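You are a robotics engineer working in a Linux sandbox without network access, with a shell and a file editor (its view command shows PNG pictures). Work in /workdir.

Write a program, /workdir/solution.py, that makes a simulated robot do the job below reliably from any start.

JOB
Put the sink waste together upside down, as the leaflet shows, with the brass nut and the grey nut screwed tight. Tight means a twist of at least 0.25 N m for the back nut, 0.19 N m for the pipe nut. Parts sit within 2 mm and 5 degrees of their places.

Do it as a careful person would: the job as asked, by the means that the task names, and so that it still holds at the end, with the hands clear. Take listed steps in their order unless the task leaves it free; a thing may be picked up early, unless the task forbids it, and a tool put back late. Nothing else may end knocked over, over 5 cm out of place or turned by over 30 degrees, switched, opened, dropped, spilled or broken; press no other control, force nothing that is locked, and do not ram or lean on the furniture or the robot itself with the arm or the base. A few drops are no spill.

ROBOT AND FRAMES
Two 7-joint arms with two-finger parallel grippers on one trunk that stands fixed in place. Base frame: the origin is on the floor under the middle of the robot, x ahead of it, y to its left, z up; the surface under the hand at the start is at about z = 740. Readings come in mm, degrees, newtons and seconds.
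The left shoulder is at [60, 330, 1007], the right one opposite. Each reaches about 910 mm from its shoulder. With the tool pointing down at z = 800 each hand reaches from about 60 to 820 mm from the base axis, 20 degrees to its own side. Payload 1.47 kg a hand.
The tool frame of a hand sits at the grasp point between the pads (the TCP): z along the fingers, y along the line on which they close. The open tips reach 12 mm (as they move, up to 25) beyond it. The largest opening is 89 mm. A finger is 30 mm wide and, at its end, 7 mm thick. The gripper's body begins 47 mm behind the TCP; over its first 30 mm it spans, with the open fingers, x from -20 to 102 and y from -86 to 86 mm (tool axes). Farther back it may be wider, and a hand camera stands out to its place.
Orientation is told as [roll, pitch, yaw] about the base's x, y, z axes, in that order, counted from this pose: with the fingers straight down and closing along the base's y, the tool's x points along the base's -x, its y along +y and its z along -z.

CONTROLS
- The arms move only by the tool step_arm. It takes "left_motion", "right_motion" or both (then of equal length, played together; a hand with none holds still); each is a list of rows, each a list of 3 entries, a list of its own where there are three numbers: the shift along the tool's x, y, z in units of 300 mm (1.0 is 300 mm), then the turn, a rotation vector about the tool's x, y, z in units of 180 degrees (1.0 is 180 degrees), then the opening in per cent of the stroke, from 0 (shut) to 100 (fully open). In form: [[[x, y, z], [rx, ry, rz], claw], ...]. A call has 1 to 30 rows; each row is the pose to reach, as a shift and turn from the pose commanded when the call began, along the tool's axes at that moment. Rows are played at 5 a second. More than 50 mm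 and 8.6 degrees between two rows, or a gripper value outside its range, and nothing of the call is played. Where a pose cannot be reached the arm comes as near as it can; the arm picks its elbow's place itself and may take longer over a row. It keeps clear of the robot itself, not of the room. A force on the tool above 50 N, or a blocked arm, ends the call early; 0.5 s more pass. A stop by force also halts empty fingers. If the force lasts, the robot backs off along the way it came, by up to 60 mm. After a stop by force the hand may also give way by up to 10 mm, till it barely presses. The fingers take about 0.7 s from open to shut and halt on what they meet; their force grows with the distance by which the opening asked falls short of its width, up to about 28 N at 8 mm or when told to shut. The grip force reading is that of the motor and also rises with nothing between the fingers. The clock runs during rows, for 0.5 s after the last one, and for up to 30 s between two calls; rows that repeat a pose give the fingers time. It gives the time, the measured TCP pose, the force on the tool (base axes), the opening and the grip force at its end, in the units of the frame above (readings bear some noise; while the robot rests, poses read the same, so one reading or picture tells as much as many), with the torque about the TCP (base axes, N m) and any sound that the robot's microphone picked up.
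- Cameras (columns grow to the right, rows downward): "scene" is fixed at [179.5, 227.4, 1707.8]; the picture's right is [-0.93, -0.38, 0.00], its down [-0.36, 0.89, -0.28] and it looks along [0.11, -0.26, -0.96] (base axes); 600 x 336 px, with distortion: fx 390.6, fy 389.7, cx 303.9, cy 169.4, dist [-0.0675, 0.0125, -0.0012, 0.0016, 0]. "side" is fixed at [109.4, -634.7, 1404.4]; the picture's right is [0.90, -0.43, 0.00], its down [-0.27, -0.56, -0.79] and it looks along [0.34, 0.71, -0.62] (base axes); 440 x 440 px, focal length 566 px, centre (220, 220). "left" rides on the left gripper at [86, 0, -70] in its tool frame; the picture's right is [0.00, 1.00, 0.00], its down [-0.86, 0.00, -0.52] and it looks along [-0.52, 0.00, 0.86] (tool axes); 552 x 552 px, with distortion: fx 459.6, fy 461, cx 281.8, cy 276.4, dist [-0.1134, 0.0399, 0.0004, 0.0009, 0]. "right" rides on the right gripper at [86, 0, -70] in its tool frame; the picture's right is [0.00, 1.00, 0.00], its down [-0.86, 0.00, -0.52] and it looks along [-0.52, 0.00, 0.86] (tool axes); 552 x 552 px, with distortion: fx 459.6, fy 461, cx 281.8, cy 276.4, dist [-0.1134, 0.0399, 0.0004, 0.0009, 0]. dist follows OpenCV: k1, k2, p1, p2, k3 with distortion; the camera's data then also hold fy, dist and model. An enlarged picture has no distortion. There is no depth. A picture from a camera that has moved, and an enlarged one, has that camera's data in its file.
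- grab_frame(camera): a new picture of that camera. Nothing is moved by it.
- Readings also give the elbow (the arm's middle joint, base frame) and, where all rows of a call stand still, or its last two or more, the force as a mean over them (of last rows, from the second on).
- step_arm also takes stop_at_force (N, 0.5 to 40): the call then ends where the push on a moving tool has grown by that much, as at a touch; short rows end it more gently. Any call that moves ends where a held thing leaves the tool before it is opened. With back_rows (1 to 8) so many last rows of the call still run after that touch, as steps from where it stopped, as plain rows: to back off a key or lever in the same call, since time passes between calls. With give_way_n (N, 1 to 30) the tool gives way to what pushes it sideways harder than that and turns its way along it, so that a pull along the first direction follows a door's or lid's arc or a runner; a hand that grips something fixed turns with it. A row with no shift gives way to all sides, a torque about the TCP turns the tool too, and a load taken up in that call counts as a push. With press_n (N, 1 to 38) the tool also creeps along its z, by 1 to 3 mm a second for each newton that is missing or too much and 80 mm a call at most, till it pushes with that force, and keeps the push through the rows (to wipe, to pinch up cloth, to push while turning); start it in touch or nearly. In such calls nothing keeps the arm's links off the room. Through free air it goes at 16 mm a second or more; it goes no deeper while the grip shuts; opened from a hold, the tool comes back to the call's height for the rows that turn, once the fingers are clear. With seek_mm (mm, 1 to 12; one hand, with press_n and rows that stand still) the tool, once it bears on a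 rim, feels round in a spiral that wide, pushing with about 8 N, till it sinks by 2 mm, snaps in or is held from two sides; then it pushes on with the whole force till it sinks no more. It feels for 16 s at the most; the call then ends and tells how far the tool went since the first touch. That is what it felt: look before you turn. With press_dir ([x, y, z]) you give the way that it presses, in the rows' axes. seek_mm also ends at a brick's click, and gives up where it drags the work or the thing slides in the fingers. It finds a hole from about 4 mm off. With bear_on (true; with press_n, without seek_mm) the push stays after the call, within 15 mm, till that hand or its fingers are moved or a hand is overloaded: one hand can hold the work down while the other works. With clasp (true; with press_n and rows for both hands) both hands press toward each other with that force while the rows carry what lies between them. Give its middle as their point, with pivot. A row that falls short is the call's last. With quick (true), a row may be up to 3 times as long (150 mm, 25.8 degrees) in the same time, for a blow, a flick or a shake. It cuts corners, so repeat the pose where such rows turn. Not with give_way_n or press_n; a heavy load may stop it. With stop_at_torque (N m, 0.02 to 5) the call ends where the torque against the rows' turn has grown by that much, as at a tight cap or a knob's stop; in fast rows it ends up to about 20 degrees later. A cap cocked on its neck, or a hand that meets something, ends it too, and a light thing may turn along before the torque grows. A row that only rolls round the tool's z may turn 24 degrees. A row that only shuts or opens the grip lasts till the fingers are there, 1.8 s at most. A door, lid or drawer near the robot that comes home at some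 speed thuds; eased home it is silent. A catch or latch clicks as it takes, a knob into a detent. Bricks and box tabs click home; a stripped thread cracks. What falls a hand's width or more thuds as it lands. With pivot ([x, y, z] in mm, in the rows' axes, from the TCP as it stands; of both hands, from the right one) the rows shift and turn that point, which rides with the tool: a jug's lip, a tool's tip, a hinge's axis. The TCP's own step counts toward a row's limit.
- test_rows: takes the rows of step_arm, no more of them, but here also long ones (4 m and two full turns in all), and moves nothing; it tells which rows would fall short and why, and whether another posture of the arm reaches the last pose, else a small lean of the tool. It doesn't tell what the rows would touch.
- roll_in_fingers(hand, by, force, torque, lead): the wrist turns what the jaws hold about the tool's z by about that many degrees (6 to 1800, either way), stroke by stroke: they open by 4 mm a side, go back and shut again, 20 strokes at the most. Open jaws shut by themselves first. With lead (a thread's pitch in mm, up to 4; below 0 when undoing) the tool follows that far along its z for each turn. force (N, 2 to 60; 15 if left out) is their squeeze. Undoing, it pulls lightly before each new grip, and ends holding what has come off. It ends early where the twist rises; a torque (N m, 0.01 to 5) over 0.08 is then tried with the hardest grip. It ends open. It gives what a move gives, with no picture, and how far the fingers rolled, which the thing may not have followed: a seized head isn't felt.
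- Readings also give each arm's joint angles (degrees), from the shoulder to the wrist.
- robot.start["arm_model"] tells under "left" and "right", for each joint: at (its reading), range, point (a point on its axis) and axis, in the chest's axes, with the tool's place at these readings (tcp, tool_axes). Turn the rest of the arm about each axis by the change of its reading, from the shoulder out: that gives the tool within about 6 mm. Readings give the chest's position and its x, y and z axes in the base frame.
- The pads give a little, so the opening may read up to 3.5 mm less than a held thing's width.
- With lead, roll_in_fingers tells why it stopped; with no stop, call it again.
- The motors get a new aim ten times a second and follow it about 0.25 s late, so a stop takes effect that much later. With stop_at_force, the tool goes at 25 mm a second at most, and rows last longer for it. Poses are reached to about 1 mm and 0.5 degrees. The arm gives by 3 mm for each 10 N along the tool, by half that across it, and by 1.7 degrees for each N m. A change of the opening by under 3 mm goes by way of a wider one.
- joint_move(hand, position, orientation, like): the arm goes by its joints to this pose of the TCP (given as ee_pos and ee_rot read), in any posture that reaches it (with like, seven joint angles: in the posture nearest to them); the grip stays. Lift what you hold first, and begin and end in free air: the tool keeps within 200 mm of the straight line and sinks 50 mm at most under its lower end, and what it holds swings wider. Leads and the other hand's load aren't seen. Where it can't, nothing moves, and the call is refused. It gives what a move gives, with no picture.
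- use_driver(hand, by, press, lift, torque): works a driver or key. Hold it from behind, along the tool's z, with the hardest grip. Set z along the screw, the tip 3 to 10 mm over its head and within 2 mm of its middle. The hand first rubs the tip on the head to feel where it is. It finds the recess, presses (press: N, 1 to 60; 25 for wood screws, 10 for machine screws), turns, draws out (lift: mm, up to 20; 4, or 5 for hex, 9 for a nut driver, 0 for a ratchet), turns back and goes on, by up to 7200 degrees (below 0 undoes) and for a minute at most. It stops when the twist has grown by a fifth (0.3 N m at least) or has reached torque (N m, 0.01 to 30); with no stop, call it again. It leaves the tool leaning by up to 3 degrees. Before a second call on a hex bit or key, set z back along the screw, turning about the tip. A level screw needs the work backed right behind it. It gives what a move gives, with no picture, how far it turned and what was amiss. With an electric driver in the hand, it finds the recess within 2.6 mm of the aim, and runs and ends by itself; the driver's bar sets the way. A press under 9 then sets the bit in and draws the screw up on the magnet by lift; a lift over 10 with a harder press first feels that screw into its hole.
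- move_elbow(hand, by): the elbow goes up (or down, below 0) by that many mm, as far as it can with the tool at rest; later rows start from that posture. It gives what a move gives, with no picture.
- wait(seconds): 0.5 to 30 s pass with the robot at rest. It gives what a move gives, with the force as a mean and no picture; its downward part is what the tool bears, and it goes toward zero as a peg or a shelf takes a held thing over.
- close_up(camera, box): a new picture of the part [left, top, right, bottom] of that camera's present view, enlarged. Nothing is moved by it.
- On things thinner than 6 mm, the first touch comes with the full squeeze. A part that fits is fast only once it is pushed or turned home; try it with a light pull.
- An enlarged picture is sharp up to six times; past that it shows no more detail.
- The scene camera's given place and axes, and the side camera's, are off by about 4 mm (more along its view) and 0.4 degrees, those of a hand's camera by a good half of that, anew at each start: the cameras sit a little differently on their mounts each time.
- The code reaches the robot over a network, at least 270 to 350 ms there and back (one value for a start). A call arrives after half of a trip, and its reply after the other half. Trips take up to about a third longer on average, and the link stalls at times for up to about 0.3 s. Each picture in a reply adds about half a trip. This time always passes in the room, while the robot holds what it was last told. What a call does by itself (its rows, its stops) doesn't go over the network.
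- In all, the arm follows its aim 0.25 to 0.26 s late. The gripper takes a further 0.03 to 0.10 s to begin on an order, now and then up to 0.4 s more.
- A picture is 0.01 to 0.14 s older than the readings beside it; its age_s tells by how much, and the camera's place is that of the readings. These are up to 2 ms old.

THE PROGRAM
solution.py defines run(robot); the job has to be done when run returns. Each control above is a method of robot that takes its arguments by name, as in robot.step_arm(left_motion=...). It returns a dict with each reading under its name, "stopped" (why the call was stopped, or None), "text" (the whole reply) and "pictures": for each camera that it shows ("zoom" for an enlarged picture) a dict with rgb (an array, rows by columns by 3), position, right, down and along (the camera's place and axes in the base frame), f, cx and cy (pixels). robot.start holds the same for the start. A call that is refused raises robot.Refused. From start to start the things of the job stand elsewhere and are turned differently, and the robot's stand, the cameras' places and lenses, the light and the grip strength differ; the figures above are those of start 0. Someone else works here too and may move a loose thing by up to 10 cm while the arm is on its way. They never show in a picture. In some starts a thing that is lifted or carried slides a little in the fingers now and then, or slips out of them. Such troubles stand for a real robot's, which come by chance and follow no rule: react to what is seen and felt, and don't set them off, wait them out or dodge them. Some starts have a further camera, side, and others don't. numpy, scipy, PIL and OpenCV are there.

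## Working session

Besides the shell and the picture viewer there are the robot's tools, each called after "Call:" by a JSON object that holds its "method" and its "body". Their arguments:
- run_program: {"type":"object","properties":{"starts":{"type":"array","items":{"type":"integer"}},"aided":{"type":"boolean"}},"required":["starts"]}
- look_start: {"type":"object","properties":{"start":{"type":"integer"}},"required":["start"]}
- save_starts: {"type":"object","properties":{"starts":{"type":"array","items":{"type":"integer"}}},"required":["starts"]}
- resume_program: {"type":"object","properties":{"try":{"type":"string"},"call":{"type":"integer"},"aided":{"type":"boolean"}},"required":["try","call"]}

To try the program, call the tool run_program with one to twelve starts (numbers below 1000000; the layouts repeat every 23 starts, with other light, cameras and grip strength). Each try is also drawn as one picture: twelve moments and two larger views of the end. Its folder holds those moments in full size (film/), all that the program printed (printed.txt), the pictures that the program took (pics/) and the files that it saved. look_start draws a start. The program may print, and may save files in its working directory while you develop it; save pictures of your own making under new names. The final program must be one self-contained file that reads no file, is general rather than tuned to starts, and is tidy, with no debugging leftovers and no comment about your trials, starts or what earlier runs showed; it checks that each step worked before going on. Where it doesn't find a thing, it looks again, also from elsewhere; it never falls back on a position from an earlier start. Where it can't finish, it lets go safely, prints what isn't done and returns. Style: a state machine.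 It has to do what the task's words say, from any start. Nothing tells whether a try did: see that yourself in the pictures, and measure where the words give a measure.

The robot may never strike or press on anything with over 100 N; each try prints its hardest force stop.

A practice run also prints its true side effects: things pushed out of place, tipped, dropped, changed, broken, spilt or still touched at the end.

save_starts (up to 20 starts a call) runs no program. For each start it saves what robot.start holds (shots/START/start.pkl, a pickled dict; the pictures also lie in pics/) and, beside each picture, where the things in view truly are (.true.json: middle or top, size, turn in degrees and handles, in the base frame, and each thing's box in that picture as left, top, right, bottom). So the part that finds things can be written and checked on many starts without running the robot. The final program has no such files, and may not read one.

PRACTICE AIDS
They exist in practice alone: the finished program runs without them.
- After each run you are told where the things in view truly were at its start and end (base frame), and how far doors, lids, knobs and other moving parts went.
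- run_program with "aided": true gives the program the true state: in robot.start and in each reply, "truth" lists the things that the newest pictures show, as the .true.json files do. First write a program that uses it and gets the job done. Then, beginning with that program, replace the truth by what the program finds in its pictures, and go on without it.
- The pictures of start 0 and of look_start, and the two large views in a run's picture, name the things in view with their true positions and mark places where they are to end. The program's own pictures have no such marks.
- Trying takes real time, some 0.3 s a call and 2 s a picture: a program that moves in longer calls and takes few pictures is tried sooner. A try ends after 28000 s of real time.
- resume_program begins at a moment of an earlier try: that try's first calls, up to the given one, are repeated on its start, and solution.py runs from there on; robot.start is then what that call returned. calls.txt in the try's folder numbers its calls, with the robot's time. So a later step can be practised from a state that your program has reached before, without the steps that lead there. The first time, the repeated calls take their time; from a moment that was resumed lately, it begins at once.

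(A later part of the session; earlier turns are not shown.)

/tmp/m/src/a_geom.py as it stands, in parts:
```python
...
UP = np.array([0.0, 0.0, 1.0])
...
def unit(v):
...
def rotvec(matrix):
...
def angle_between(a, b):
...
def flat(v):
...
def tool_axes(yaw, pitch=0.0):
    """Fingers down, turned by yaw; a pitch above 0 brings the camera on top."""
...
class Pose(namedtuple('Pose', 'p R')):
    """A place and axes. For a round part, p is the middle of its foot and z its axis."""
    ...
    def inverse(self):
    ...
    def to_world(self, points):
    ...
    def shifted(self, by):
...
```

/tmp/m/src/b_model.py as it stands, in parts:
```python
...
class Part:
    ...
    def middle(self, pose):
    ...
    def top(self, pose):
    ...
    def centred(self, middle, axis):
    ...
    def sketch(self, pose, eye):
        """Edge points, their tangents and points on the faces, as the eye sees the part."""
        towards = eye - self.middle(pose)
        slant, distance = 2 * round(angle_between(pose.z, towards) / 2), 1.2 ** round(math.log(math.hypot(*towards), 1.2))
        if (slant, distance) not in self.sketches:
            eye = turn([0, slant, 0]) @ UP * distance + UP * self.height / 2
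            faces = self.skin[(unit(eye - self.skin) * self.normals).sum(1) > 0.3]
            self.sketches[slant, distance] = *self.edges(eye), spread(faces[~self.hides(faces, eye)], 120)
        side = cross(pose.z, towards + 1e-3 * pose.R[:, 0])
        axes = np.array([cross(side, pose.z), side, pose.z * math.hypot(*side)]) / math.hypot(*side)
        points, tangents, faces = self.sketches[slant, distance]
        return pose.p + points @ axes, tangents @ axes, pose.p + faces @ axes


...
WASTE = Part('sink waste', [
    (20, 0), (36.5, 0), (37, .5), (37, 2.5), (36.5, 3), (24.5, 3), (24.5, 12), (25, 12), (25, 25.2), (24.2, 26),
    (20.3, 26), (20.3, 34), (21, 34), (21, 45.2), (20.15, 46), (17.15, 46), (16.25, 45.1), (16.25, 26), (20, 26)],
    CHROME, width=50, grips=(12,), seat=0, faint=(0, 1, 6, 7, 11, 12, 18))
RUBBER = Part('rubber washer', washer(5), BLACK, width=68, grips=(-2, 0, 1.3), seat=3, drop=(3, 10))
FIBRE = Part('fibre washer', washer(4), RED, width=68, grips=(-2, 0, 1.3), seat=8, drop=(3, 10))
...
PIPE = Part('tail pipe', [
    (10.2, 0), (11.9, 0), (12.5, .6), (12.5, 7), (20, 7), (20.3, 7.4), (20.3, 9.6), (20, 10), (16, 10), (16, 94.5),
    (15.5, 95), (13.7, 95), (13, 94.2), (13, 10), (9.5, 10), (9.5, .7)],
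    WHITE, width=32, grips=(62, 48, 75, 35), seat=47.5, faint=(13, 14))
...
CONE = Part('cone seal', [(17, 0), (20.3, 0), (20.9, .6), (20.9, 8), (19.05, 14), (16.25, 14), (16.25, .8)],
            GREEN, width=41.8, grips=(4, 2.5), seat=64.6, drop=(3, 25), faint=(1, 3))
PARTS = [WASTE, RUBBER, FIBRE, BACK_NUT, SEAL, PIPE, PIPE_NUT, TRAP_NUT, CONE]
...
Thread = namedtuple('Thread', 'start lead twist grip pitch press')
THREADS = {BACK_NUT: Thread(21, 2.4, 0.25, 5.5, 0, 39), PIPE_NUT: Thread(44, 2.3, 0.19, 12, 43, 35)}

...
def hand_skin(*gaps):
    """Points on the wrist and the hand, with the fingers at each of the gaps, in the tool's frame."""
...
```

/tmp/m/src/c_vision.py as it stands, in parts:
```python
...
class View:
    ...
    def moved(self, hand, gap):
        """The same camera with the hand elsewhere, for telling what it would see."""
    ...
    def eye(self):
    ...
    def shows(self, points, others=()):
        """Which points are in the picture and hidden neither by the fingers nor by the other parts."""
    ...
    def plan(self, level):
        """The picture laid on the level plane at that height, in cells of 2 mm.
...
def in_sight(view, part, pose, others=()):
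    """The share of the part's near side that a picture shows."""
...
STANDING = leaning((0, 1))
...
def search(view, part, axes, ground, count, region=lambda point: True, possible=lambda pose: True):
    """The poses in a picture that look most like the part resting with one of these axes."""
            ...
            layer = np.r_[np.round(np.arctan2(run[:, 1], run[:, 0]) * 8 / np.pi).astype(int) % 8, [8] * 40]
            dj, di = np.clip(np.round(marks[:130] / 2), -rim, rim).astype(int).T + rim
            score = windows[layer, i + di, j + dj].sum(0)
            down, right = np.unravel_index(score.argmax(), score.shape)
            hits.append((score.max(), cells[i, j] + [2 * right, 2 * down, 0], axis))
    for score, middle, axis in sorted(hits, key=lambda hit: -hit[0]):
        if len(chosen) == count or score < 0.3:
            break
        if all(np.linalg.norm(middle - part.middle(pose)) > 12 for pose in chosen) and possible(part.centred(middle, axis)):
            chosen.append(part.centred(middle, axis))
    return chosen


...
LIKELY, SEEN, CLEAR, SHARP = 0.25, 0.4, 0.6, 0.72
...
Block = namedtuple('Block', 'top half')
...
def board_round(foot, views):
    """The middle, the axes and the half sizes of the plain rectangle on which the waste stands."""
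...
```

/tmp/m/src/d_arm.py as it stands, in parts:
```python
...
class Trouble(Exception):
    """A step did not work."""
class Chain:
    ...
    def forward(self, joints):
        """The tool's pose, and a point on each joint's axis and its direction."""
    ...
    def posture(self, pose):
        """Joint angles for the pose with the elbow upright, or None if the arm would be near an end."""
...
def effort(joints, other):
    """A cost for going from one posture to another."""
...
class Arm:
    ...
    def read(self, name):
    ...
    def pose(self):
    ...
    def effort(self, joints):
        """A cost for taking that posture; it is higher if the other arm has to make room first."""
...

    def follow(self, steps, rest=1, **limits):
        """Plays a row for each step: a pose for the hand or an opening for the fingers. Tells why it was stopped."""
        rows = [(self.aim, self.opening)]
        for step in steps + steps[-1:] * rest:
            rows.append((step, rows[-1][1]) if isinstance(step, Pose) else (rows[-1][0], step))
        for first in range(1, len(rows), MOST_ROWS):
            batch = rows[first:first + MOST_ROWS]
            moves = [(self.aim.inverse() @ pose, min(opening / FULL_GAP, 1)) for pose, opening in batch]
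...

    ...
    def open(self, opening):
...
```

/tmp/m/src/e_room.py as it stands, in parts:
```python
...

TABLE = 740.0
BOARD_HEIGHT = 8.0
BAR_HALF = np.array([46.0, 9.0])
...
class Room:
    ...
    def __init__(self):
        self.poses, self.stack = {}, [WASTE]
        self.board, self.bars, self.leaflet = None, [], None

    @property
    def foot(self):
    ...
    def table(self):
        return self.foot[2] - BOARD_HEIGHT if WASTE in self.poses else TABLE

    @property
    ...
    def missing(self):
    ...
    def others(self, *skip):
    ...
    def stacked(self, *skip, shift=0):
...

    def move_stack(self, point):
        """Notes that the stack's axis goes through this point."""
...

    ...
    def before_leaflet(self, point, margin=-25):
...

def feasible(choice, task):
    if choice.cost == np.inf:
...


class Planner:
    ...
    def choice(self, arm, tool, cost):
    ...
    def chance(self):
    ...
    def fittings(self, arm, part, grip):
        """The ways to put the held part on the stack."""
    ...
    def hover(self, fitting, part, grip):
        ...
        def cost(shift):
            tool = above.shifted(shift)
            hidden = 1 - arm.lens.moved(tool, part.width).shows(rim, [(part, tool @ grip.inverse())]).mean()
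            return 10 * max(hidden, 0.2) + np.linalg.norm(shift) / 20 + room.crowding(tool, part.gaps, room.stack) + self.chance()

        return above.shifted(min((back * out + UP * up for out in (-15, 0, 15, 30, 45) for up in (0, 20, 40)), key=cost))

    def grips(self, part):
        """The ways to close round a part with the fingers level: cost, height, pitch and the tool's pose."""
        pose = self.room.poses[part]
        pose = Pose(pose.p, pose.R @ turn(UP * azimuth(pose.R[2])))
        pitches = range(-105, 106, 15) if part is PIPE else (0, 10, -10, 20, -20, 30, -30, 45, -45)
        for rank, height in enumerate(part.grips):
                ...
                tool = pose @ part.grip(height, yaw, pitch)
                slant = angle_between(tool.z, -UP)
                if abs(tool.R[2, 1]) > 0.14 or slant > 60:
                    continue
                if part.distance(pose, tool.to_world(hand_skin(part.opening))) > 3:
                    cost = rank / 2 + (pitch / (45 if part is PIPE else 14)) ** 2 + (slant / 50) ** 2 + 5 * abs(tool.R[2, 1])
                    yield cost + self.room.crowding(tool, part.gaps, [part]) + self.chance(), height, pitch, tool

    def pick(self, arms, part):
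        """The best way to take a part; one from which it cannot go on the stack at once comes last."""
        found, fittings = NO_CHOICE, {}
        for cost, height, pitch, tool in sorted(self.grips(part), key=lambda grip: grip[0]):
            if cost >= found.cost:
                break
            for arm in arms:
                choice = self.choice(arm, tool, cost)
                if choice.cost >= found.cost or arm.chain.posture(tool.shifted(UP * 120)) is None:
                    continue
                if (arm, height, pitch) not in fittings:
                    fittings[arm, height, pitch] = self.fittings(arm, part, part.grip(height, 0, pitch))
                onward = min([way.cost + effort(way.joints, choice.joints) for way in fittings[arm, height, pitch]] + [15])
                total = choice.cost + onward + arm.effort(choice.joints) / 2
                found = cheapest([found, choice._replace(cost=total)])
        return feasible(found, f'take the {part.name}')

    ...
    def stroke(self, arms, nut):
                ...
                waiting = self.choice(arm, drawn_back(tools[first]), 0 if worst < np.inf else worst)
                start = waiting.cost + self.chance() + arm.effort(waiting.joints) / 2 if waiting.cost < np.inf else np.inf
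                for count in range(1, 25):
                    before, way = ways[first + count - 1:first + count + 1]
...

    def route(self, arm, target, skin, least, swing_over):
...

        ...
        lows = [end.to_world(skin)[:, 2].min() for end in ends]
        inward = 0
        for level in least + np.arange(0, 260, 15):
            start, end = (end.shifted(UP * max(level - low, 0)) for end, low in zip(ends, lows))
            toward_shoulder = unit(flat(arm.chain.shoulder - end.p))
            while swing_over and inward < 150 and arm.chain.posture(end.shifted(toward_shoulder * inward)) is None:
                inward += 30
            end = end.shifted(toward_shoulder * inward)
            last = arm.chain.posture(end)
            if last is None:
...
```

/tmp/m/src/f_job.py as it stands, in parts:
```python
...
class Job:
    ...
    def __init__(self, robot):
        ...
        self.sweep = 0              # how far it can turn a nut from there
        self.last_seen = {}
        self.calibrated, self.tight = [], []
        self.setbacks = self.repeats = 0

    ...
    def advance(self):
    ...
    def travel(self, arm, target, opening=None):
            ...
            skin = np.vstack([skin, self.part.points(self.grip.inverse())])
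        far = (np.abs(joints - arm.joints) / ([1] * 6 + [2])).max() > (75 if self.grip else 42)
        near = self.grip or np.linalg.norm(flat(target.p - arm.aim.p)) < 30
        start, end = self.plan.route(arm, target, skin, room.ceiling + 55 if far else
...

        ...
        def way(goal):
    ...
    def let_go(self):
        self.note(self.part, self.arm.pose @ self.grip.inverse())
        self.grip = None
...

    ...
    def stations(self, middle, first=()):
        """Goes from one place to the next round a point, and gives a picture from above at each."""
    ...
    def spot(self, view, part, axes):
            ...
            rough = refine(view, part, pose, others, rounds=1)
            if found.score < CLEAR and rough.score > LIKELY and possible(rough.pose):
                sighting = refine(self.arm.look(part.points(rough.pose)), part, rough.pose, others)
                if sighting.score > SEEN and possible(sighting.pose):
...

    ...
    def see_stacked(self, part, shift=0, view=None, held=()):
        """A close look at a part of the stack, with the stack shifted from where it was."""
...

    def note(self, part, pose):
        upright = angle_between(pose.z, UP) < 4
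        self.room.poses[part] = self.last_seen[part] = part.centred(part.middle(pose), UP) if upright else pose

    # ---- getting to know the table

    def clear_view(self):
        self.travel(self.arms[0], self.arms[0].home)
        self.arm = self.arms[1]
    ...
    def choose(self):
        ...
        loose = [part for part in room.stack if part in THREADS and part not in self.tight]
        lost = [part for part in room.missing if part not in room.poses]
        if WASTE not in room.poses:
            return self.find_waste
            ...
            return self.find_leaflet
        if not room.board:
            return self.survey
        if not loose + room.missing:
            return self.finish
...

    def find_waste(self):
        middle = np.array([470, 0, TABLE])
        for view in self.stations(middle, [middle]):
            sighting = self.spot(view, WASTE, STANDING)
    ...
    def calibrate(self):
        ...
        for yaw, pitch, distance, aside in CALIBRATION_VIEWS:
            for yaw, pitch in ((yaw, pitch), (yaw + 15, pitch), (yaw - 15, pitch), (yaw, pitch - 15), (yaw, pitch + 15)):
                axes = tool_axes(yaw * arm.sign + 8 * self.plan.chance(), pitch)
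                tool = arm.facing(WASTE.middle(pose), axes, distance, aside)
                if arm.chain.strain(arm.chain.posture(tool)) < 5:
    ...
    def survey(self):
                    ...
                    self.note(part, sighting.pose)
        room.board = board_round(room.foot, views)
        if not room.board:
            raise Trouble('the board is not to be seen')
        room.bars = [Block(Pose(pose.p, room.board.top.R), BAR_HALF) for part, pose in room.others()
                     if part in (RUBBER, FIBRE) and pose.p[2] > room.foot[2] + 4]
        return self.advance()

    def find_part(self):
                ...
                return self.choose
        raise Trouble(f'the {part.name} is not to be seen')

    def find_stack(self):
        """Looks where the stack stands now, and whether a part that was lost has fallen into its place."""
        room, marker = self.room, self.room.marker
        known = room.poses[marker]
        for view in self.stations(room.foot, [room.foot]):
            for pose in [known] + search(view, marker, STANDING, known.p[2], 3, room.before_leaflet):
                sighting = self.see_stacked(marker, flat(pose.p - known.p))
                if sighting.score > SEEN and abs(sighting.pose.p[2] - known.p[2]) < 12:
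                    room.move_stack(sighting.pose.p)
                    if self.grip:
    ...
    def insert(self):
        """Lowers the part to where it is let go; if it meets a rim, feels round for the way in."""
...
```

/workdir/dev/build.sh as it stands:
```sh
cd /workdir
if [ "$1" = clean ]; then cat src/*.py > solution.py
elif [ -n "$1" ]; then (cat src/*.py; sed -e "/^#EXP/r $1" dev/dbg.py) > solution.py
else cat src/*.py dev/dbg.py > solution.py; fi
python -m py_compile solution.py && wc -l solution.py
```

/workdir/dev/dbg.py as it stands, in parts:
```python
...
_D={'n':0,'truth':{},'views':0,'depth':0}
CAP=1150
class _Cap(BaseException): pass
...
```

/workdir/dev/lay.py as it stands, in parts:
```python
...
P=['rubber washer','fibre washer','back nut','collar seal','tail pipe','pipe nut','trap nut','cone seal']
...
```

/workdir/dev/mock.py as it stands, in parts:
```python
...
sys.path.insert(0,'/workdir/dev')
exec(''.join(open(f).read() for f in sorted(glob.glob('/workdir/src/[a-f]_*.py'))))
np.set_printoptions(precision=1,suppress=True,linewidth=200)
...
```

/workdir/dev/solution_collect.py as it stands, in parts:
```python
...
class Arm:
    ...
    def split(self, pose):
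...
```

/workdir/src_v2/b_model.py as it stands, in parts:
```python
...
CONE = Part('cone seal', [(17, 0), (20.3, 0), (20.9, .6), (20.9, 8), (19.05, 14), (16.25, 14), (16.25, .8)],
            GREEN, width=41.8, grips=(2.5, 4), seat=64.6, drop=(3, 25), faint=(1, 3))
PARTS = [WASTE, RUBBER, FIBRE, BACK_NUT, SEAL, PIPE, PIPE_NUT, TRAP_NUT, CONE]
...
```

```bash
cd /workdir; cp -r src src_v5; python - <<'E'
import re
def sub(f,a,b):
    s=open(f).read(); assert s.count(a)==1,(f,a,s.count(a)); open(f,'w').write(s.replace(a,b))
B,C,D,E_,F=['src/'+n for n in ('b_model.py','c_vision.py','d_arm.py','e_room.py','f_job.py')]
sub(B,"""        slant, distance = 2 * round(angle_between(pose.z, towards) / 2), 1.2 ** round(math.log(math.hypot(*towards), 1.2))
""","""        slant = 2 * round(angle_between(pose.z, towards) / 2)
        distance = 1.2 ** round(math.log(math.hypot(*towards), 1.2))
""")
sub(B,"5.5, 0, 39)","5.5, 0, 37)")
sub(B,"grips=(4, 2.5)","grips=(2.5, 4)")
sub(C,"""        if all(np.linalg.norm(middle - part.middle(pose)) > 12 for pose in chosen) and possible(part.centred(middle, axis)):
            chosen.append(part.centred(middle, axis))
""","""        pose = part.centred(middle, axis)
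        if all(np.linalg.norm(middle - part.middle(other)) > 12 for other in chosen) and possible(pose):
            chosen.append(pose)
""")
sub(E_,"""            hidden = 1 - arm.lens.moved(tool, part.width).shows(rim, [(part, tool @ grip.inverse())]).mean()
            return 10 * max(hidden, 0.2) + np.linalg.norm(shift) / 20 + room.crowding(tool, part.gaps, room.stack) + self.chance()

        return above.shifted(min((back * out + UP * up for out in (-15, 0, 15, 30, 45) for up in (0, 20, 40)), key=cost))
""","""            hidden = 1 - arm.lens.moved(tool, part.width).shows(rim, [(part, tool @ grip.inverse())]).mean()
            crowding = room.crowding(tool, part.gaps, room.stack)
            return 10 * max(hidden, 0.2) + np.linalg.norm(shift) / 20 + crowding + self.chance()

        shifts = [back * out + UP * up for out in (-15, 0, 15, 30, 45) for up in (0, 20, 40)]
        return above.shifted(min(shifts, key=cost))
""")
sub(E_,"range(-105, 106, 15) if","range(-60, 106, 15) if")
sub(E_,"""                slant = angle_between(tool.z, -UP)
                if abs(tool.R[2, 1]) > 0.14 or slant > 60:
                    continue
                if part.distance(pose, tool.to_world(hand_skin(part.opening))) > 3:
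                    cost = rank / 2 + (pitch / (45 if part is PIPE else 14)) ** 2 + (slant / 50) ** 2 + 5 * abs(tool.R[2, 1])
""","""                slant, askew = angle_between(tool.z, -UP), abs(tool.R[2, 1])
                if askew > 0.14 or slant > 60:
                    continue
                if part.distance(pose, tool.to_world(hand_skin(part.opening))) > 3:
                    cost = rank / 2 + (pitch / (45 if part is PIPE else 14)) ** 2 + (slant / 50) ** 2 + 5 * askew
""")
sub(E_,"""                if (arm, height, pitch) not in fittings:
                    fittings[arm, height, pitch] = self.fittings(arm, part, part.grip(height, 0, pitch))
                onward = min([way.cost + effort(way.joints, choice.joints) for way in fittings[arm, height, pitch]] + [15])
                total = choice.cost + onward + arm.effort(choice.joints) / 2
""","""                if (arm, height, pitch) not in fittings:
                    fittings[arm, height, pitch] = self.fittings(arm, part, grip)
                onward = [way.cost + effort(way.joints, choice.joints) for way in fittings[arm, height, pitch]]
                total = choice.cost + min(onward + [detour]) + arm.effort(choice.joints) / 2
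""")
sub(E_,"""            if cost >= found.cost:
                break
            for arm in arms:
""","""            if cost >= found.cost:
                break
            grip = part.grip(height, 0, pitch)
            detour = 15 if grip.to_world(hand_skin(*part.gaps))[:, 2].min() > -5 else np.inf
            for arm in arms:
""")
sub(E_,'''one from which it cannot go on the stack at once comes last."""''','''one from which it has to be set down and taken anew comes last."""''')
sub(E_,"""                start = waiting.cost + self.chance() + arm.effort(waiting.joints) / 2 if waiting.cost < np.inf else np.inf
                for count""","""                if waiting.cost == np.inf:
                    continue
                start = waiting.cost + self.chance() + arm.effort(waiting.joints) / 2
                for count""")
sub(E_,"""        inward = 0
        for level""","""        for level""")
sub(E_,"""            toward_shoulder = unit(flat(arm.chain.shoulder - end.p))
            while swing_over and inward < 150 and arm.chain.posture(end.shifted(toward_shoulder * inward)) is None:
                inward += 30
            end = end.shifted(toward_shoulder * inward)
""","""            end = drawn_in(arm, end) if swing_over else end
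""")
sub(E_,"""def feasible(choice, task):""",'''def drawn_in(arm, tool):
    """The pose, or one nearby, that the arm reaches while it keeps well off the other shoulder."""
    for shift, goal in product(range(0, 181, 30), (TABLE_MIDDLE, arm.chain.shoulder)):
        near = tool.shifted(unit(flat(goal - tool.p)) * shift)
        apart = np.linalg.norm(flat(near.p - arm.chain.shoulder * [1, -1, 1]))
        if apart > 300 and arm.chain.posture(near) is not None:
            return near
    return tool


def feasible(choice, task):''')
sub(E_,"TABLE = 740.0\n","TABLE_MIDDLE = np.array([470.0, 0.0, 740.0])\n")
sub(E_,"else TABLE\n","else TABLE_MIDDLE[2]\n")
sub(F,"""        middle = np.array([470, 0, TABLE])
        for view in self.stations(middle, [middle]):""","""        for view in self.stations(TABLE_MIDDLE, [TABLE_MIDDLE]):""")
sub(F,"""        far = (np.abs(joints - arm.joints) / ([1] * 6 + [2])).max() > (75 if self.grip else 42)
""","""        far = arm.is_far(joints, 75 if self.grip else 42)
""")
sub(D,'''    def follow(self, steps''','''    def is_far(self, joints, most):
        """Whether a straight way would not lead to that posture, or a joint has more than so far to go."""
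        halfway = self.chain.forward((joints + self.joints) / 2)[0]
        change = np.abs(joints - self.joints) / ([1] * 6 + [2])
        return change.max() > most or np.linalg.norm(rotvec(halfway.R @ self.aim.R.T)) > 80

    def follow(self, steps''')
sub(F,"""            if found.score < CLEAR and rough.score > LIKELY and possible(rough.pose):
""","""            whole = rough.score > LIKELY and in_sight(view, part, rough.pose) > 0.85
            if found.score < CLEAR and whole and possible(rough.pose):
""")
sub(F,"""        lost = [part for part in room.missing if part not in room.poses]
""","""        lost = [part for part in room.missing[:1 if self.setbacks > 3 else None] if part not in room.poses]
""")
sub(F,"""        if not room.board:
            return self.survey
        if not loose""","""        if not self.surveyed:
            return self.survey
        if not loose""")
sub(F,"""        self.calibrated, self.tight = [], []
""","""        self.calibrated, self.surveyed, self.tight = [], False, []
""")
sub(F,"""        room.board = board_round(room.foot, views)
        if not room.board:
            raise Trouble('the board is not to be seen')
        room.bars = [Block(Pose(pose.p, room.board.top.R), BAR_HALF) for part, pose in room.others()
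                     if part in (RUBBER, FIBRE) and pose.p[2] > room.foot[2] + 4]
        return self.advance()
""","""        room.board = room.board or board_round(room.foot, views)
        if not room.board:
            raise Trouble('the board is not to be seen')
        self.surveyed = True
        return self.choose
""")
sub(F,"""        raise Trouble(f'the {part.name} is not to be seen')

    def find_stack""","""        room.poses, self.surveyed = dict(room.stacked()), False     # it may have been taken for another part
        raise Trouble(f'the {part.name} is not to be seen')

    def find_stack""")
sub(F,"""            for pose in [known] + search(view, marker, STANDING, known.p[2], 3, room.before_leaflet):
                sighting = self.see_stacked(marker, flat(pose.p - known.p))
                if sighting.score > SEEN and abs(sighting.pose.p[2] - known.p[2]) < 12:
""","""            for pose in [known] + search(view, marker, STANDING, known.p[2], 3, room.before_leaflet, possible):
                shift = flat(pose.p - known.p)
                sighting = self.see_stacked(marker, shift)
                if sighting.score > (SEEN if np.linalg.norm(shift) < 20 else CLEAR - 0.02 * self.setbacks):
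""")
sub(F,"""        known = room.poses[marker]
""","""        known = room.poses[marker]

        def possible(pose):
            return np.linalg.norm(pose.p - known.p) < 150 and room.before_leaflet(pose.p, 25)

""")
sub(F,"""            for yaw, pitch in ((yaw, pitch), (yaw + 15, pitch), (yaw - 15, pitch), (yaw, pitch - 15), (yaw, pitch + 15)):
                axes = tool_axes(yaw * arm.sign + 8 * self.plan.chance(), pitch)
""","""            for more_yaw, more_pitch in ((0, 0), (15, 0), (-15, 0), (0, -15), (0, 15)):
                axes = tool_axes((yaw + more_yaw) * arm.sign + 8 * self.plan.chance(), pitch + more_pitch)
""")
sub(F,"""        self.room.poses[part] = self.last_seen[part] = part.centred(part.middle(pose), UP) if upright else pose
""","""        self.room.poses[part] = self.last_seen[part] = part.centred(part.middle(pose), UP) if upright else pose
""")
E
grep -n "bars" src/*.py dev/mock.py | cut -c1-170
```

```text
src/e_room.py:13:    """What is known of the table: the parts, the board, the bars under the washers and the leaflet."""
src/e_room.py:17:        self.board, self.bars, self.leaflet = None, [], None
src/e_room.py:69:        for top, half in [self.board] + self.bars:
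dev/mock.py:24:        self.bars=[Block(Pose(self.P[p].p,np.eye(3)),BAR_HALF) for p in (RUBBER,FIBRE)]
dev/mock.py:34:        r=Room(); r.poses[WASTE]=self.P[WASTE]; r.board,r.bars=self.board,self.bars; return r.floor(pts)
```

```bash
cd /workdir; cat > dev/ed.py <<'E'
def sub(f,a,b,n=1):
    s=open(f).read(); assert s.count(a)==n,(f,a,s.count(a)); open(f,'w').write(s.replace(a,b))
A,B,C,D,E_,F=['/workdir/src/'+n for n in ('a_geom.py','b_model.py','c_vision.py','d_arm.py','e_room.py','f_job.py')]
E
python - <<'E'
import sys; sys.path.insert(0,'dev')
from ed import *
sub(E_,"""        self.poses, self.stack = {}, [WASTE]
        self.board, self.bars, self.leaflet = None, [], None
""","""        self.poses, self.last_seen, self.stack = {}, {}, [WASTE]
        self.board, self.bars, self.leaflet = None, {}, None
""")
sub(E_,"""    def move_stack(self, point):""",'''    def note(self, part, pose):
        """Notes where a loose part is. A washer that is first seen above the board lies on its bar."""
        upright = angle_between(pose.z, UP) < 4
        if part in (RUBBER, FIBRE) and part not in self.last_seen and pose.p[2] > self.foot[2] + 4:
            self.bars[part] = pose.p
        self.poses[part] = self.last_seen[part] = part.centred(part.middle(pose), UP) if upright else pose

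    def move_stack(self, point):''')
sub(E_,"""        for top, half in [self.board] + self.bars:
""","""        bars = [Block(Pose(top, self.board.top.R), BAR_HALF) for top in self.bars.values()]
        for top, half in [self.board] + bars:
""")
sub(F,'''
    def note(self, part, pose):
        upright = angle_between(pose.z, UP) < 4
        self.room.poses[part] = self.last_seen[part] = part.centred(part.middle(pose), UP) if upright else pose
''','')
sub(F,"        self.last_seen = {}\n","")
s=open(F).read().replace('self.note(','self.room.note(').replace('self.last_seen','self.room.last_seen'); 
import re
# use the local name where there is one
out=[];has=False
for l in s.split('\n'):
    if l.startswith('    def '): has=False
    if has: l=l.replace('self.room.note(','room.note(').replace('self.room.last_seen','room.last_seen')
    if re.match(r'\s+[\w, ]*\broom\b[\w, ]* = .*self\.room\b(?!\.)',l): has=True
    out.append(l)
open(F,'w').write('\n'.join(out))
sub('dev/mock.py',"self.bars=[Block(Pose(self.P[p].p,np.eye(3)),BAR_HALF) for p in (RUBBER,FIBRE)]","self.bars={p:self.P[p].p for p in (RUBBER,FIBRE)}")
E
grep -n "note(\|last_seen" src/f_job.py; sh dev/build.sh clean; python dev/lint.py; export OMP_NUM_THREADS=1; timeout 550 python dev/mock.py 0 7 5 15
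```

```text
122:        self.room.note(self.part, self.arm.pose @ self.grip.inverse())
204:                self.room.note(WASTE, sighting.pose)
229:        self.room.note(WASTE, WASTE.centred(middle, UP))
257:                    room.note(part, sighting.pose)
267:        first = [np.r_[room.last_seen[part].p[:2], room.table]] if part in room.last_seen else []
271:                room.note(part, sighting.pose)
310:        room.note(part, sighting.pose)
402:            room.note(part, sighting.pose)
537:            self.room.last_seen[self.part], self.grip = arm.pose @ self.grip.inverse(), None
1711 solution.py
UNDEFINED self in top
UNDEFINED pose in top
unused globals ['run']
unknown attributes ['R', '_replace', 'p', 'pitch', 'score']
unused attributes ['__init__', '__matmul__', 'way']
long lines []
== 0 L0 ok t624 cpu51 approaches 8 setdowns 0  
== 7 L7 ok t627 cpu51 approaches 8 setdowns 0  
== 5 L5 ok t609 cpu48 approaches 8 setdowns 0  
== 15 L15 ok t612 cpu45 approaches 8 setdowns 0  
```

```bash
cd /workdir; sed -i 's/^CAP=1150/CAP=1700/' dev/dbg.py; sh dev/build.sh; mkdir -p /tmp/m; export OMP_NUM_THREADS=1; (nice -n 19 python dev/mock.py -t drop,move,wedge 0:23 > /tmp/m/drop1.txt 2>&1 &)
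```

```text
1777 solution.py
```

Call:
{"method": "run_program", "body": {"starts": [108,109,110,111,112,113,114,115,116,117,118,119]}}

```text
start 108: the program ran to its end; ended at 757 s after 289 calls; force stops 0; side effects: none; picture: runs/034_start108/film.png
truly, at the start (base frame, mm): rubber washer middle [480.0, 175.0, 758.0], turned -90.0 degrees; fibre washer middle [385.0, 175.0, 758.0], turned -90.0 degrees; collar seal middle [543.0, -109.0, 752.0], turned -134.0 degrees; tail pipe middle [338.0, -220.0, 795.0], turned 149.0 degrees; trap nut middle [509.0, -204.0, 758.0], turned 83.0 degrees; cone seal middle [295.0, -45.0, 747.0], turned 9.0 degrees; back nut middle [475.0, 87.0, 755.0], turned -90.0 degrees; pipe nut middle [337.0, -123.0, 761.0], turned 28.0 degrees; teal cloth middle [433.0, 334.0, 758.0]; sink waste middle [430.0, -10.0, 771.0], turned -90.0 degrees; parts board middle [430.0, -10.0, 748.0], turned -90.0 degrees; orange towel middle [674.0, 346.0, 760.0]; leaflet middle [726.0, -37.0, 873.0], turned -97.0 degrees
truly, at the end (base frame, mm): rubber washer middle [426.0, -10.0, 753.0], turned 112.0 degrees; fibre washer middle [426.0, -9.0, 758.0], turned 115.0 degrees; collar seal middle [425.0, -10.0, 794.0], turned 147.0 degrees; tail pipe middle [425.0, -11.0, 843.0], turned 134.0 degrees; trap nut middle [425.0, -10.0, 819.0], turned 113.0 degrees; cone seal middle [426.0, -11.0, 820.0], turned 22.0 degrees; back nut middle [426.0, -10.0, 767.0], turned 135.0 degrees; pipe nut middle [426.0, -10.0, 796.0], turned -77.0 degrees; divider middle [440.0, -550.0, 774.0], turned 0.0 degrees; divider middle [440.0, -595.0, 774.0], turned 0.0 degrees; divider middle [440.0, -640.0, 774.0], turned 0.0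 degrees; slotted block middle [440.0, -595.0, 749.0], turned 0.0 degrees; teal cloth middle [433.0, 334.0, 758.0]; linen tray middle [530.0, -390.0, 763.0], turned -90.0 degrees
                                                                                                                                                                                                                                                                                                                                                                                                                                                                                                                                                                                                                                                                                                                                                                                                                                                                                                                                                                                                                                                                                                                                                                                                                                                                                                                                                                                                                                                                                                                                                                                                                                                                                                                                                                                                                                                                                                                                                                                                                                                                                                                                                                                                                                                                                                             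                                                                                                                                                                                                                                                          
END t 756.6 stack 9 tight 2

start 109: the program ran to its end; ended at 872 s after 332 calls; force stops 0; side effects: none; picture: runs/034_start109/film.png
truly, at the start (base frame, mm): rubber washer middle [430.0, 275.0, 758.0], turned -90.0 degrees; fibre washer middle [335.0, 275.0, 758.0], turned -90.0 degrees; collar seal middle [462.0, 91.0, 755.0], turned -134.0 degrees; tail pipe middle [259.0, -82.0, 787.0], turned 167.0 degrees; trap nut middle [359.0, 2.0, 758.0], turned 26.0 degrees; cone seal middle [401.0, -126.0, 755.0], turned 136.0 degrees; back nut middle [425.0, 187.0, 755.0], turned -90.0 degrees; pipe nut middle [242.0, 104.0, 753.0], turned 80.0 degrees; sink waste middle [380.0, 90.0, 771.0], turned -90.0 degrees; teal cloth middle [383.0, 434.0, 758.0]; parts board middle [380.0, 90.0, 748.0], turned -90.0 degrees; leaflet middle [635.0, 71.0, 873.0], turned -86.0 degrees; orange towel middle [624.0, 446.0, 760.0]; linen tray middle [480.0, -290.0, 763.0], turned -90.0 degrees
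truly, at the end (base frame, mm): rubber washer middle [379.0, 73.0, 753.0], turned -96.0 degrees; fibre washer middle [380.0, 72.0, 758.0], turned 175.0 degrees; collar seal middle [380.0, 72.0, 794.0], turned -168.0 degrees; tail pipe middle [380.0, 72.0, 843.0], turned 164.0 degrees; trap nut middle [380.0, 71.0, 819.0], turned 26.0 degrees; cone seal middle [380.0, 72.0, 820.0], turned -178.0 degrees; back nut middle [380.0, 72.0, 767.0], turned -176.0 degrees; pipe nut middle [380.0, 72.0, 796.0], turned 18.0 degrees; divider middle [390.0, -540.0, 774.0], turned 0.0 degrees; divider middle [390.0, -495.0, 774.0], turned 0.0 degrees; divider middle [390.0, -450.0, 774.0], turned 0.0 degrees; slotted block middle [390.0, -495.0, 749.0], turned 0.0 degrees; teal cloth middle [383.0, 434.0, 758.0]; linen tray middle [480.0, -290.0, 763.0], turned -90.0 degrees
                                                                                                                                                                                                                                                                                                                                                                                                                                                                                                                                                                                                                                                                                                                                                                                                                                                                                                                                                                                                                                                                                                                                                                                                                                                                                                                                                                                                                                                                                                                                                                                   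                                                                                                                                                                                                                                                                                                                                                                                                                                                                                                                                                                                                                                                                                                                                                                                                                                                                                                                                                                                    
END t 871.7 stack 9 tight 2

start 110: the program ran to its end; ended at 820 s after 310 calls; force stops 0; side effects: none; picture: runs/034_start110/film.png
truly, at the start (base frame, mm): rubber washer middle [580.0, 125.0, 758.0], turned -90.0 degrees; fibre washer middle [485.0, 125.0, 758.0], turned -90.0 degrees; collar seal middle [396.0, 38.0, 747.0], turned 103.0 degrees; tail pipe middle [614.0, -220.0, 795.0], turned 0.0 degrees; trap nut middle [626.0, -86.0, 758.0], turned -144.0 degrees; cone seal middle [419.0, -157.0, 752.0], turned -165.0 degrees; back nut middle [575.0, 37.0, 755.0], turned -90.0 degrees; pipe nut middle [514.0, -239.0, 761.0], turned 107.0 degrees; sink waste middle [530.0, -60.0, 771.0], turned -90.0 degrees; teal cloth middle [533.0, 284.0, 758.0]; parts board middle [530.0, -60.0, 748.0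], turned -90.0 degrees; leaflet middle [827.0, -101.0, 873.0], turned -88.0 degrees
truly, at the end (base frame, mm): rubber washer middle [530.0, -59.0, 753.0], turned 85.0 degrees; fibre washer middle [531.0, -59.0, 758.0], turned 75.0 degrees; collar seal middle [530.0, -58.0, 794.0], turned 9.0 degrees; tail pipe middle [531.0, -58.0, 843.0], turned -59.0 degrees; trap nut middle [531.0, -58.0, 819.0], turned -146.0 degrees; cone seal middle [530.0, -58.0, 820.0], turned -127.0 degrees; back nut middle [530.0, -58.0, 767.0], turned 100.0 degrees; pipe nut middle [530.0, -58.0, 796.0], turned 50.0 degrees; divider middle [540.0, -600.0, 774.0], turned 0.0 degrees; divider middle [540.0, -645.0, 774.0], turned 0.0 degrees; divider middle [540.0, -690.0, 774.0], turned 0.0 degrees; slotted block middle [540.0, -645.0, 749.0], turned 0.0 degrees
                                                                                                                                                                                                                                                                                                                                                                                                                                                                                                                                                                                                                                                                                                                                                                                                                                                                                                                                                                                                                                                                                                                                                                                                                                                                                                                                                                                                                                                                                                                                                                                                   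                                                                                                                                                                                                                                                                                                                                                                                                                                                                                                                                                                                                                                                                                                                                                                                                                                                                                                                                                                    
END t 819.8 stack 9 tight 2

start 111: the program ran to its end; ended at 784 s after 310 calls; force stops 0; side effects: none; picture: runs/034_start111/film.png
truly, at the start (base frame, mm): rubber washer middle [480.0, 275.0, 758.0], turned -90.0 degrees; fibre washer middle [385.0, 275.0, 758.0], turned -90.0 degrees; collar seal middle [358.0, 114.0, 755.0], turned -89.0 degrees; tail pipe middle [527.0, -95.0, 795.0], turned -4.0 degrees; trap nut middle [394.0, 182.0, 758.0], turned -173.0 degrees; cone seal middle [289.0, -106.0, 747.0], turned 120.0 degrees; back nut middle [491.0, 182.0, 755.0], turned 178.0 degrees; pipe nut middle [324.0, 21.0, 760.0], turned 55.0 degrees; sink waste middle [430.0, 90.0, 771.0], turned -90.0 degrees; teal cloth middle [433.0, 434.0, 758.0]; parts board middle [430.0, 90.0, 748.0], turned -90.0 degrees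; leaflet middle [713.0, 56.0, 873.0], turned -95.0 degrees; orange towel middle [674.0, 446.0, 760.0]; linen tray middle [530.0, -290.0, 763.0], turned -90.0 degrees
truly, at the end (base frame, mm): rubber washer middle [434.0, 94.0, 753.0], turned -173.0 degrees; fibre washer middle [433.0, 94.0, 758.0], turned -173.0 degrees; collar seal middle [434.0, 94.0, 794.0], turned -178.0 degrees; tail pipe middle [435.0, 94.0, 843.0], turned -63.0 degrees; trap nut middle [435.0, 94.0, 819.0], turned -175.0 degrees; cone seal middle [435.0, 94.0, 820.0], turned 167.0 degrees; back nut middle [434.0, 94.0, 767.0], turned 91.0 degrees; pipe nut middle [434.0, 94.0, 796.0], turned -80.0 degrees; divider middle [440.0, -540.0, 774.0], turned 0.0 degrees; divider middle [440.0, -495.0, 774.0], turned 0.0 degrees; divider middle [440.0, -450.0, 774.0], turned 0.0 degrees; teal cloth middle [433.0, 434.0, 758.0]; slotted block middle [440.0, -495.0, 749.0], turned 0.0 degrees
                                                                                                                                                                                                                                                                                                                                                                                                                                                                                                                                                                                                                                                                                                                                                                                                                                                                                                                                                                                                                                                                                                                                                                                                                                                                                                                                                                                                                                                                          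                                                                                                                                                                                                                                                                                                                                                                                                                                                                                                                                                                                                                                                                                                                                                                                                                                                                                                                                                                                                                                                                                             
END t 783.7 stack 9 tight 2

start 112: the program ran to its end; ended at 890 s after 350 calls; force stops 1, the hardest at 50 N; side effects: none; picture: runs/034_start112/film.png
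truly, at the start (base frame, mm): rubber washer middle [580.0, 125.0, 758.0], turned -90.0 degrees; fibre washer middle [485.0, 125.0, 758.0], turned -90.0 degrees; collar seal middle [447.0, -120.0, 755.0], turned -140.0 degrees; tail pipe middle [607.0, -228.0, 795.0], turned -126.0 degrees; trap nut middle [638.0, -41.0, 756.0], turned -5.0 degrees; cone seal middle [388.0, -186.0, 747.0], turned 176.0 degrees; back nut middle [575.0, 37.0, 755.0], turned -90.0 degrees; pipe nut middle [433.0, -30.0, 761.0], turned -153.0 degrees; teal cloth middle [533.0, 284.0, 758.0]; sink waste middle [530.0, -60.0, 771.0], turned -90.0 degrees; orange towel middle [774.0, 296.0, 760.0]; parts board middle [530.0, -60.0, 748.0], turned -90.0 degrees
truly, at the end (base frame, mm): rubber washer middle [531.0, -59.0, 753.0], turned 94.0 degrees; fibre washer middle [530.0, -58.0, 758.0], turned 123.0 degrees; collar seal middle [530.0, -58.0, 794.0], turned 164.0 degrees; tail pipe middle [530.0, -58.0, 843.0], turned 146.0 degrees; trap nut middle [531.0, -58.0, 819.0], turned -36.0 degrees; cone seal middle [530.0, -59.0, 820.0], turned -169.0 degrees; back nut middle [530.0, -59.0, 767.0], turned 88.0 degrees; pipe nut middle [530.0, -59.0, 796.0], turned 173.0 degrees; divider middle [540.0, -600.0, 774.0], turned 0.0 degrees; divider middle [540.0, -645.0, 774.0], turned 0.0 degrees; divider middle [540.0, -690.0, 774.0], turned 0.0 degrees; slotted block middle [540.0, -645.0, 749.0], turned 0.0 degrees
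                                                                                                                                                                                                                                                                                                                                                                                                                                                                                                                                                                                                                                                                                                                                                                                                                                                                                                                                                                                                                                                                                                                                                                                                                                                                                                                                                                                                                                                                                                                                                                                                                                                                                                                                                                                                                                                                                                                                                                                                                                                                                                                                                                                                                                                                                                                                                                                                                                                                                                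                                                                       
END t 890.0 stack 9 tight 2

start 113: the program ran to its end; ended at 1343 s after 593 calls; force stops 0; side effects: sw nut on the floor; picture: runs/034_start113/film.png
truly, at the start (base frame, mm): rubber washer middle [530.0, 175.0, 758.0], turned -90.0 degrees; fibre washer middle [435.0, 175.0, 758.0], turned -90.0 degrees; collar seal middle [567.0, 55.0, 755.0], turned 10.0 degrees; tail pipe middle [493.0, -123.0, 795.0], turned -153.0 degrees; trap nut middle [537.0, -213.0, 758.0], turned 94.0 degrees; cone seal middle [366.0, 63.0, 752.0], turned -60.0 degrees; back nut middle [578.0, -20.0, 755.0], turned 94.0 degrees; pipe nut middle [388.0, -188.0, 761.0], turned 42.0 degrees; sink waste middle [480.0, -10.0, 771.0], turned -90.0 degrees; teal cloth middle [483.0, 334.0, 758.0]; parts board middle [480.0, -10.0, 748.0], turned -90.0 degrees; linen tray middle [580.0, -390.0, 763.0], turned -90.0 degrees; leaflet middle [755.0, -36.0, 873.0], turned -86.0 degrees
truly, at the end (base frame, mm): rubber washer middle [482.0, -8.0, 753.0], turned -167.0 degrees; fibre washer middle [482.0, -8.0, 758.0], turned -137.0 degrees; collar seal middle [483.0, -8.0, 794.0], turned 9.0 degrees; tail pipe middle [484.0, -8.0, 843.0], turned -154.0 degrees; trap nut middle [537.0, -213.0, 758.0], turned 93.0 degrees; cone seal middle [367.0, 63.0, 752.0], turned -60.0 degrees; back nut middle [483.0, -8.0, 767.0], turned 71.0 degrees; pipe nut middle [968.0, -487.0, 13.0], turned 31.0 degrees; divider middle [490.0, -550.0, 774.0], turned 0.0 degrees; divider middle [490.0, -595.0, 774.0], turned 0.0 degrees; divider middle [490.0, -640.0, 774.0], turned 0.0 degrees; slotted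 block middle [490.0, -595.0, 749.0], turned 0.0 degrees; teal cloth middle [483.0, 334.0, 758.0]
                                                                                                                                                                                                                                                                                                                                                                                                                                                                                                                                                                                                                                                                                                                                                                                                                                                                                                                                                                                                                                                                                                                                                                                                                                                                                                                                                                                                                                                                                                                                                                                                                                                                                                                                                                                                                                                                                                                                                                                                                                                                                                                                                                                                                                                                                                                                                                                              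                                                                                                                                                                        
END t 1342.5 stack 6 tight 1

start 114: the program ran to its end; ended at 966 s after 387 calls; force stops 1, the hardest at 50 N; side effects: none; picture: runs/034_start114/film.png
truly, at the start (base frame, mm): rubber washer middle [480.0, 225.0, 758.0], turned -90.0 degrees; fibre washer middle [385.0, 225.0, 758.0], turned -90.0 degrees; collar seal middle [546.0, 116.0, 748.0], turned 95.0 degrees; tail pipe middle [278.0, 18.0, 758.0], turned 95.0 degrees; trap nut middle [454.0, -175.0, 758.0], turned -107.0 degrees; cone seal middle [529.0, 11.0, 755.0], turned 77.0 degrees; back nut middle [320.0, 107.0, 754.0], turned 168.0 degrees; pipe nut middle [346.0, -137.0, 761.0], turned -30.0 degrees; sink waste middle [430.0, 40.0, 771.0], turned -90.0 degrees; parts board middle [430.0, 40.0, 748.0], turned -90.0 degrees; teal cloth middle [433.0, 384.0, 758.0]; linen tray middle [530.0, -340.0, 763.0], turned -90.0 degrees; leaflet middle [704.0, 31.0, 873.0], turned -97.0 degrees; divider middle [440.0, -500.0, 774.0], turned 0.0 degrees; orange towel middle [674.0, 396.0, 760.0]
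truly, at the end (base frame, mm): rubber washer middle [436.0, 43.0, 753.0], turned 65.0 degrees; fibre washer middle [436.0, 44.0, 758.0], turned 49.0 degrees; collar seal middle [436.0, 42.0, 794.0], turned 28.0 degrees; tail pipe middle [436.0, 43.0, 843.0], turned -93.0 degrees; trap nut middle [435.0, 43.0, 819.0], turned -63.0 degrees; cone seal middle [436.0, 43.0, 820.0], turned 89.0 degrees; back nut middle [436.0, 43.0, 767.0], turned -75.0 degrees; pipe nut middle [436.0, 43.0, 796.0], turned -54.0 degrees; divider middle [440.0, -500.0, 774.0], turned 0.0 degrees; divider middle [440.0, -545.0, 774.0], turned 0.0 degrees; divider middle [440.0, -590.0, 774.0], turned 0.0 degrees; slotted block middle [440.0, -545.0, 749.0], turned 0.0 degrees; teal cloth middle [433.0, 384.0, 758.0]; linen tray middle [530.0, -340.0, 763.0], turned -90.0 degrees
                                                                                                                                                                                                                                                                                                                                                                                                                                                                                                                                                                                                                                                                                                                                                                                                                                                                                                                                                                                                                                                                                                                                                                                                                                                                                                                                                                                                                                                                                                                                                                                        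                                                                                                                                                                                                                                                                                                                                                                                                                                                                                                                                                                                                                                                                                                                                                                                                                                                                                                                                                                               
END t 966.3 stack 9 tight 2

start 115: the program ran to its end; ended at 863 s after 330 calls; force stops 0; side effects: none; picture: runs/034_start115/film.png
truly, at the start (base frame, mm): rubber washer middle [430.0, 175.0, 758.0], turned -90.0 degrees; fibre washer middle [335.0, 175.0, 758.0], turned -90.0 degrees; collar seal middle [236.0, 165.0, 747.0], turned 45.0 degrees; tail pipe middle [373.0, -180.0, 795.0], turned 45.0 degrees; trap nut middle [247.0, -183.0, 750.0], turned -47.0 degrees; cone seal middle [321.0, 93.0, 755.0], turned 125.0 degrees; back nut middle [425.0, 87.0, 755.0], turned -90.0 degrees; pipe nut middle [479.0, -26.0, 761.0], turned 149.0 degrees; teal cloth middle [383.0, 334.0, 758.0]; sink waste middle [380.0, -10.0, 771.0], turned -90.0 degrees; parts board middle [380.0, -10.0, 748.0], turned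 -90.0 degrees; leaflet middle [667.0, -12.0, 873.0], turned -91.0 degrees; orange towel middle [624.0, 346.0, 760.0]; linen tray middle [480.0, -390.0, 763.0], turned -90.0 degrees
truly, at the end (base frame, mm): rubber washer middle [385.0, -10.0, 753.0], turned -160.0 degrees; fibre washer middle [383.0, -10.0, 758.0], turned -137.0 degrees; collar seal middle [384.0, -10.0, 794.0], turned -19.0 degrees; tail pipe middle [384.0, -10.0, 843.0], turned 71.0 degrees; trap nut middle [383.0, -10.0, 819.0], turned -6.0 degrees; cone seal middle [384.0, -10.0, 820.0], turned 110.0 degrees; back nut middle [383.0, -10.0, 767.0], turned -120.0 degrees; pipe nut middle [383.0, -10.0, 796.0], turned 129.0 degrees; divider middle [390.0, -550.0, 774.0], turned 0.0 degrees; divider middle [390.0, -595.0, 774.0], turned 0.0 degrees; divider middle [390.0, -640.0, 774.0], turned 0.0 degrees; slotted block middle [390.0, -595.0, 749.0], turned 0.0 degrees; teal cloth middle [383.0, 334.0, 758.0]; linen tray middle [480.0, -390.0, 763.0], turned -90.0 degrees
                                                                                                                                                                                                                                                                                                                                                                                                                                                                                                                                                                                                                                                                                                                                                                                                                                                                                                                                                                                                                                                                                                                                                                                                                                                                                                                                                                                     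                                                                                                                                                                                                                                                                                                                                                                                                                                                                                                                                                                                                                                                                                                                                                                                                                                                                                                                                                                                                                                                                                                                                                                                  
END t 862.9 stack 9 tight 2

start 116: the program ran to its end; ended at 791 s after 294 calls; force stops 0; side effects: none; picture: runs/034_start116/film.png
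truly, at the start (base frame, mm): rubber washer middle [580.0, 125.0, 758.0], turned -90.0 degrees; fibre washer middle [485.0, 125.0, 758.0], turned -90.0 degrees; collar seal middle [399.0, 141.0, 747.0], turned -53.0 degrees; tail pipe middle [389.0, -280.0, 787.0], turned -146.0 degrees; trap nut middle [549.0, -162.0, 758.0], turned -23.0 degrees; cone seal middle [418.0, -124.0, 752.0], turned -74.0 degrees; back nut middle [575.0, 37.0, 755.0], turned -90.0 degrees; pipe nut middle [398.0, -22.0, 753.0], turned -171.0 degrees; teal cloth middle [533.0, 284.0, 758.0]; sink waste middle [530.0, -60.0, 771.0], turned -90.0 degrees; parts board middle [530.0, -60.0, 748.0], turned -90.0 degrees; orange towel middle [774.0, 296.0, 760.0]
truly, at the end (base frame, mm): rubber washer middle [528.0, -67.0, 753.0], turned 133.0 degrees; fibre washer middle [528.0, -67.0, 758.0], turned 177.0 degrees; collar seal middle [528.0, -68.0, 794.0], turned -163.0 degrees; tail pipe middle [528.0, -69.0, 843.0], turned -149.0 degrees; trap nut middle [528.0, -69.0, 819.0], turned -7.0 degrees; cone seal middle [528.0, -69.0, 820.0], turned -58.0 degrees; back nut middle [528.0, -68.0, 767.0], turned 142.0 degrees; pipe nut middle [528.0, -68.0, 796.0], turned 95.0 degrees; divider middle [540.0, -600.0, 774.0], turned 0.0 degrees; divider middle [540.0, -645.0, 774.0], turned 0.0 degrees; divider middle [540.0, -690.0, 774.0], turned 0.0 degrees; slotted block middle [540.0, -645.0, 749.0], turned 0.0 degrees
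                                                                                                                                                                                                                                                                                                                                                                                                                                                                                                                                                                                                                                                                                                                                                                                                                                                                                                                                                                                                                                                                                                                                                                                                                                                                                                                                                                                                                                                                                                                                                                                                                                                                                                                                                                                                                                                                                                                                                                                                                                                                                                                                                                                                                                                                                                                                                                                                                                                                                                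                                                                       
END t 790.4 stack 9 tight 2

start 117: the program ran to its end; ended at 785 s after 293 calls; force stops 0; side effects: none; picture: runs/034_start117/film.png
truly, at the start (base frame, mm): rubber washer middle [430.0, 175.0, 758.0], turned -90.0 degrees; fibre washer middle [335.0, 175.0, 758.0], turned -90.0 degrees; collar seal middle [271.0, -95.0, 752.0], turned -78.0 degrees; tail pipe middle [529.0, -9.0, 758.0], turned -109.0 degrees; trap nut middle [359.0, -148.0, 758.0], turned 119.0 degrees; cone seal middle [238.0, -210.0, 747.0], turned -89.0 degrees; back nut middle [425.0, 87.0, 755.0], turned -90.0 degrees; pipe nut middle [273.0, 31.0, 759.0], turned 21.0 degrees; sink waste middle [380.0, -10.0, 771.0], turned -90.0 degrees; parts board middle [380.0, -10.0, 748.0], turned -90.0 degrees; linen tray middle [480.0, -390.0, 763.0], turned -90.0 degrees; leaflet middle [680.0, -9.0, 873.0], turned -80.0 degrees; teal cloth middle [383.0, 334.0, 758.0]; divider middle [390.0, -550.0, 774.0], turned 0.0 degrees
truly, at the end (base frame, mm): rubber washer middle [383.0, -7.0, 753.0], turned -157.0 degrees; fibre washer middle [384.0, -8.0, 758.0], turned -98.0 degrees; collar seal middle [384.0, -7.0, 794.0], turned -72.0 degrees; tail pipe middle [384.0, -8.0, 843.0], turned -50.0 degrees; trap nut middle [384.0, -7.0, 819.0], turned 146.0 degrees; cone seal middle [384.0, -7.0, 820.0], turned -48.0 degrees; back nut middle [384.0, -7.0, 767.0], turned -133.0 degrees; pipe nut middle [384.0, -7.0, 796.0], turned -22.0 degrees; divider middle [390.0, -550.0, 774.0], turned 0.0 degrees; divider middle [390.0, -595.0, 774.0], turned 0.0 degrees; divider middle [390.0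, -640.0, 774.0], turned 0.0 degrees; slotted block middle [390.0, -595.0, 749.0], turned 0.0 degrees; teal cloth middle [383.0, 334.0, 758.0]; linen tray middle [480.0, -390.0, 763.0], turned -90.0 degrees
                                                                                                                                                                                                                                                                                                                                                                                                                                                                                                                                                                                                                                                                                                                                                                                                                                                                                                                                                                                                                                                                                                                                                                                                                                                                                                                                                                                                                                                                                                                                                                                                                                                                                                                                                                                                                                                                                                                                                                                                                                                                                                                                                                                                                                                                                 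                                                                                                                                                                                                                                                                                      
END t 784.8 stack 9 tight 2

start 118: the program ran to its end; ended at 1062 s after 420 calls; force stops 0; side effects: none; picture: runs/034_start118/film.png
truly, at the start (base frame, mm): rubber washer middle [630.0, 75.0, 758.0], turned -90.0 degrees; fibre washer middle [535.0, 75.0, 758.0], turned -90.0 degrees; collar seal middle [473.0, -38.0, 753.0], turned -99.0 degrees; tail pipe middle [491.0, -299.0, 795.0], turned -62.0 degrees; trap nut middle [670.0, -111.0, 758.0], turned 9.0 degrees; cone seal middle [695.0, -302.0, 752.0], turned -81.0 degrees; back nut middle [625.0, -13.0, 755.0], turned -90.0 degrees; pipe nut middle [467.0, -141.0, 758.0], turned 103.0 degrees; sink waste middle [580.0, -110.0, 771.0], turned -90.0 degrees; parts board middle [580.0, -110.0, 748.0], turned -90.0 degrees; teal cloth middle [583.0, 234.0, 758.0]
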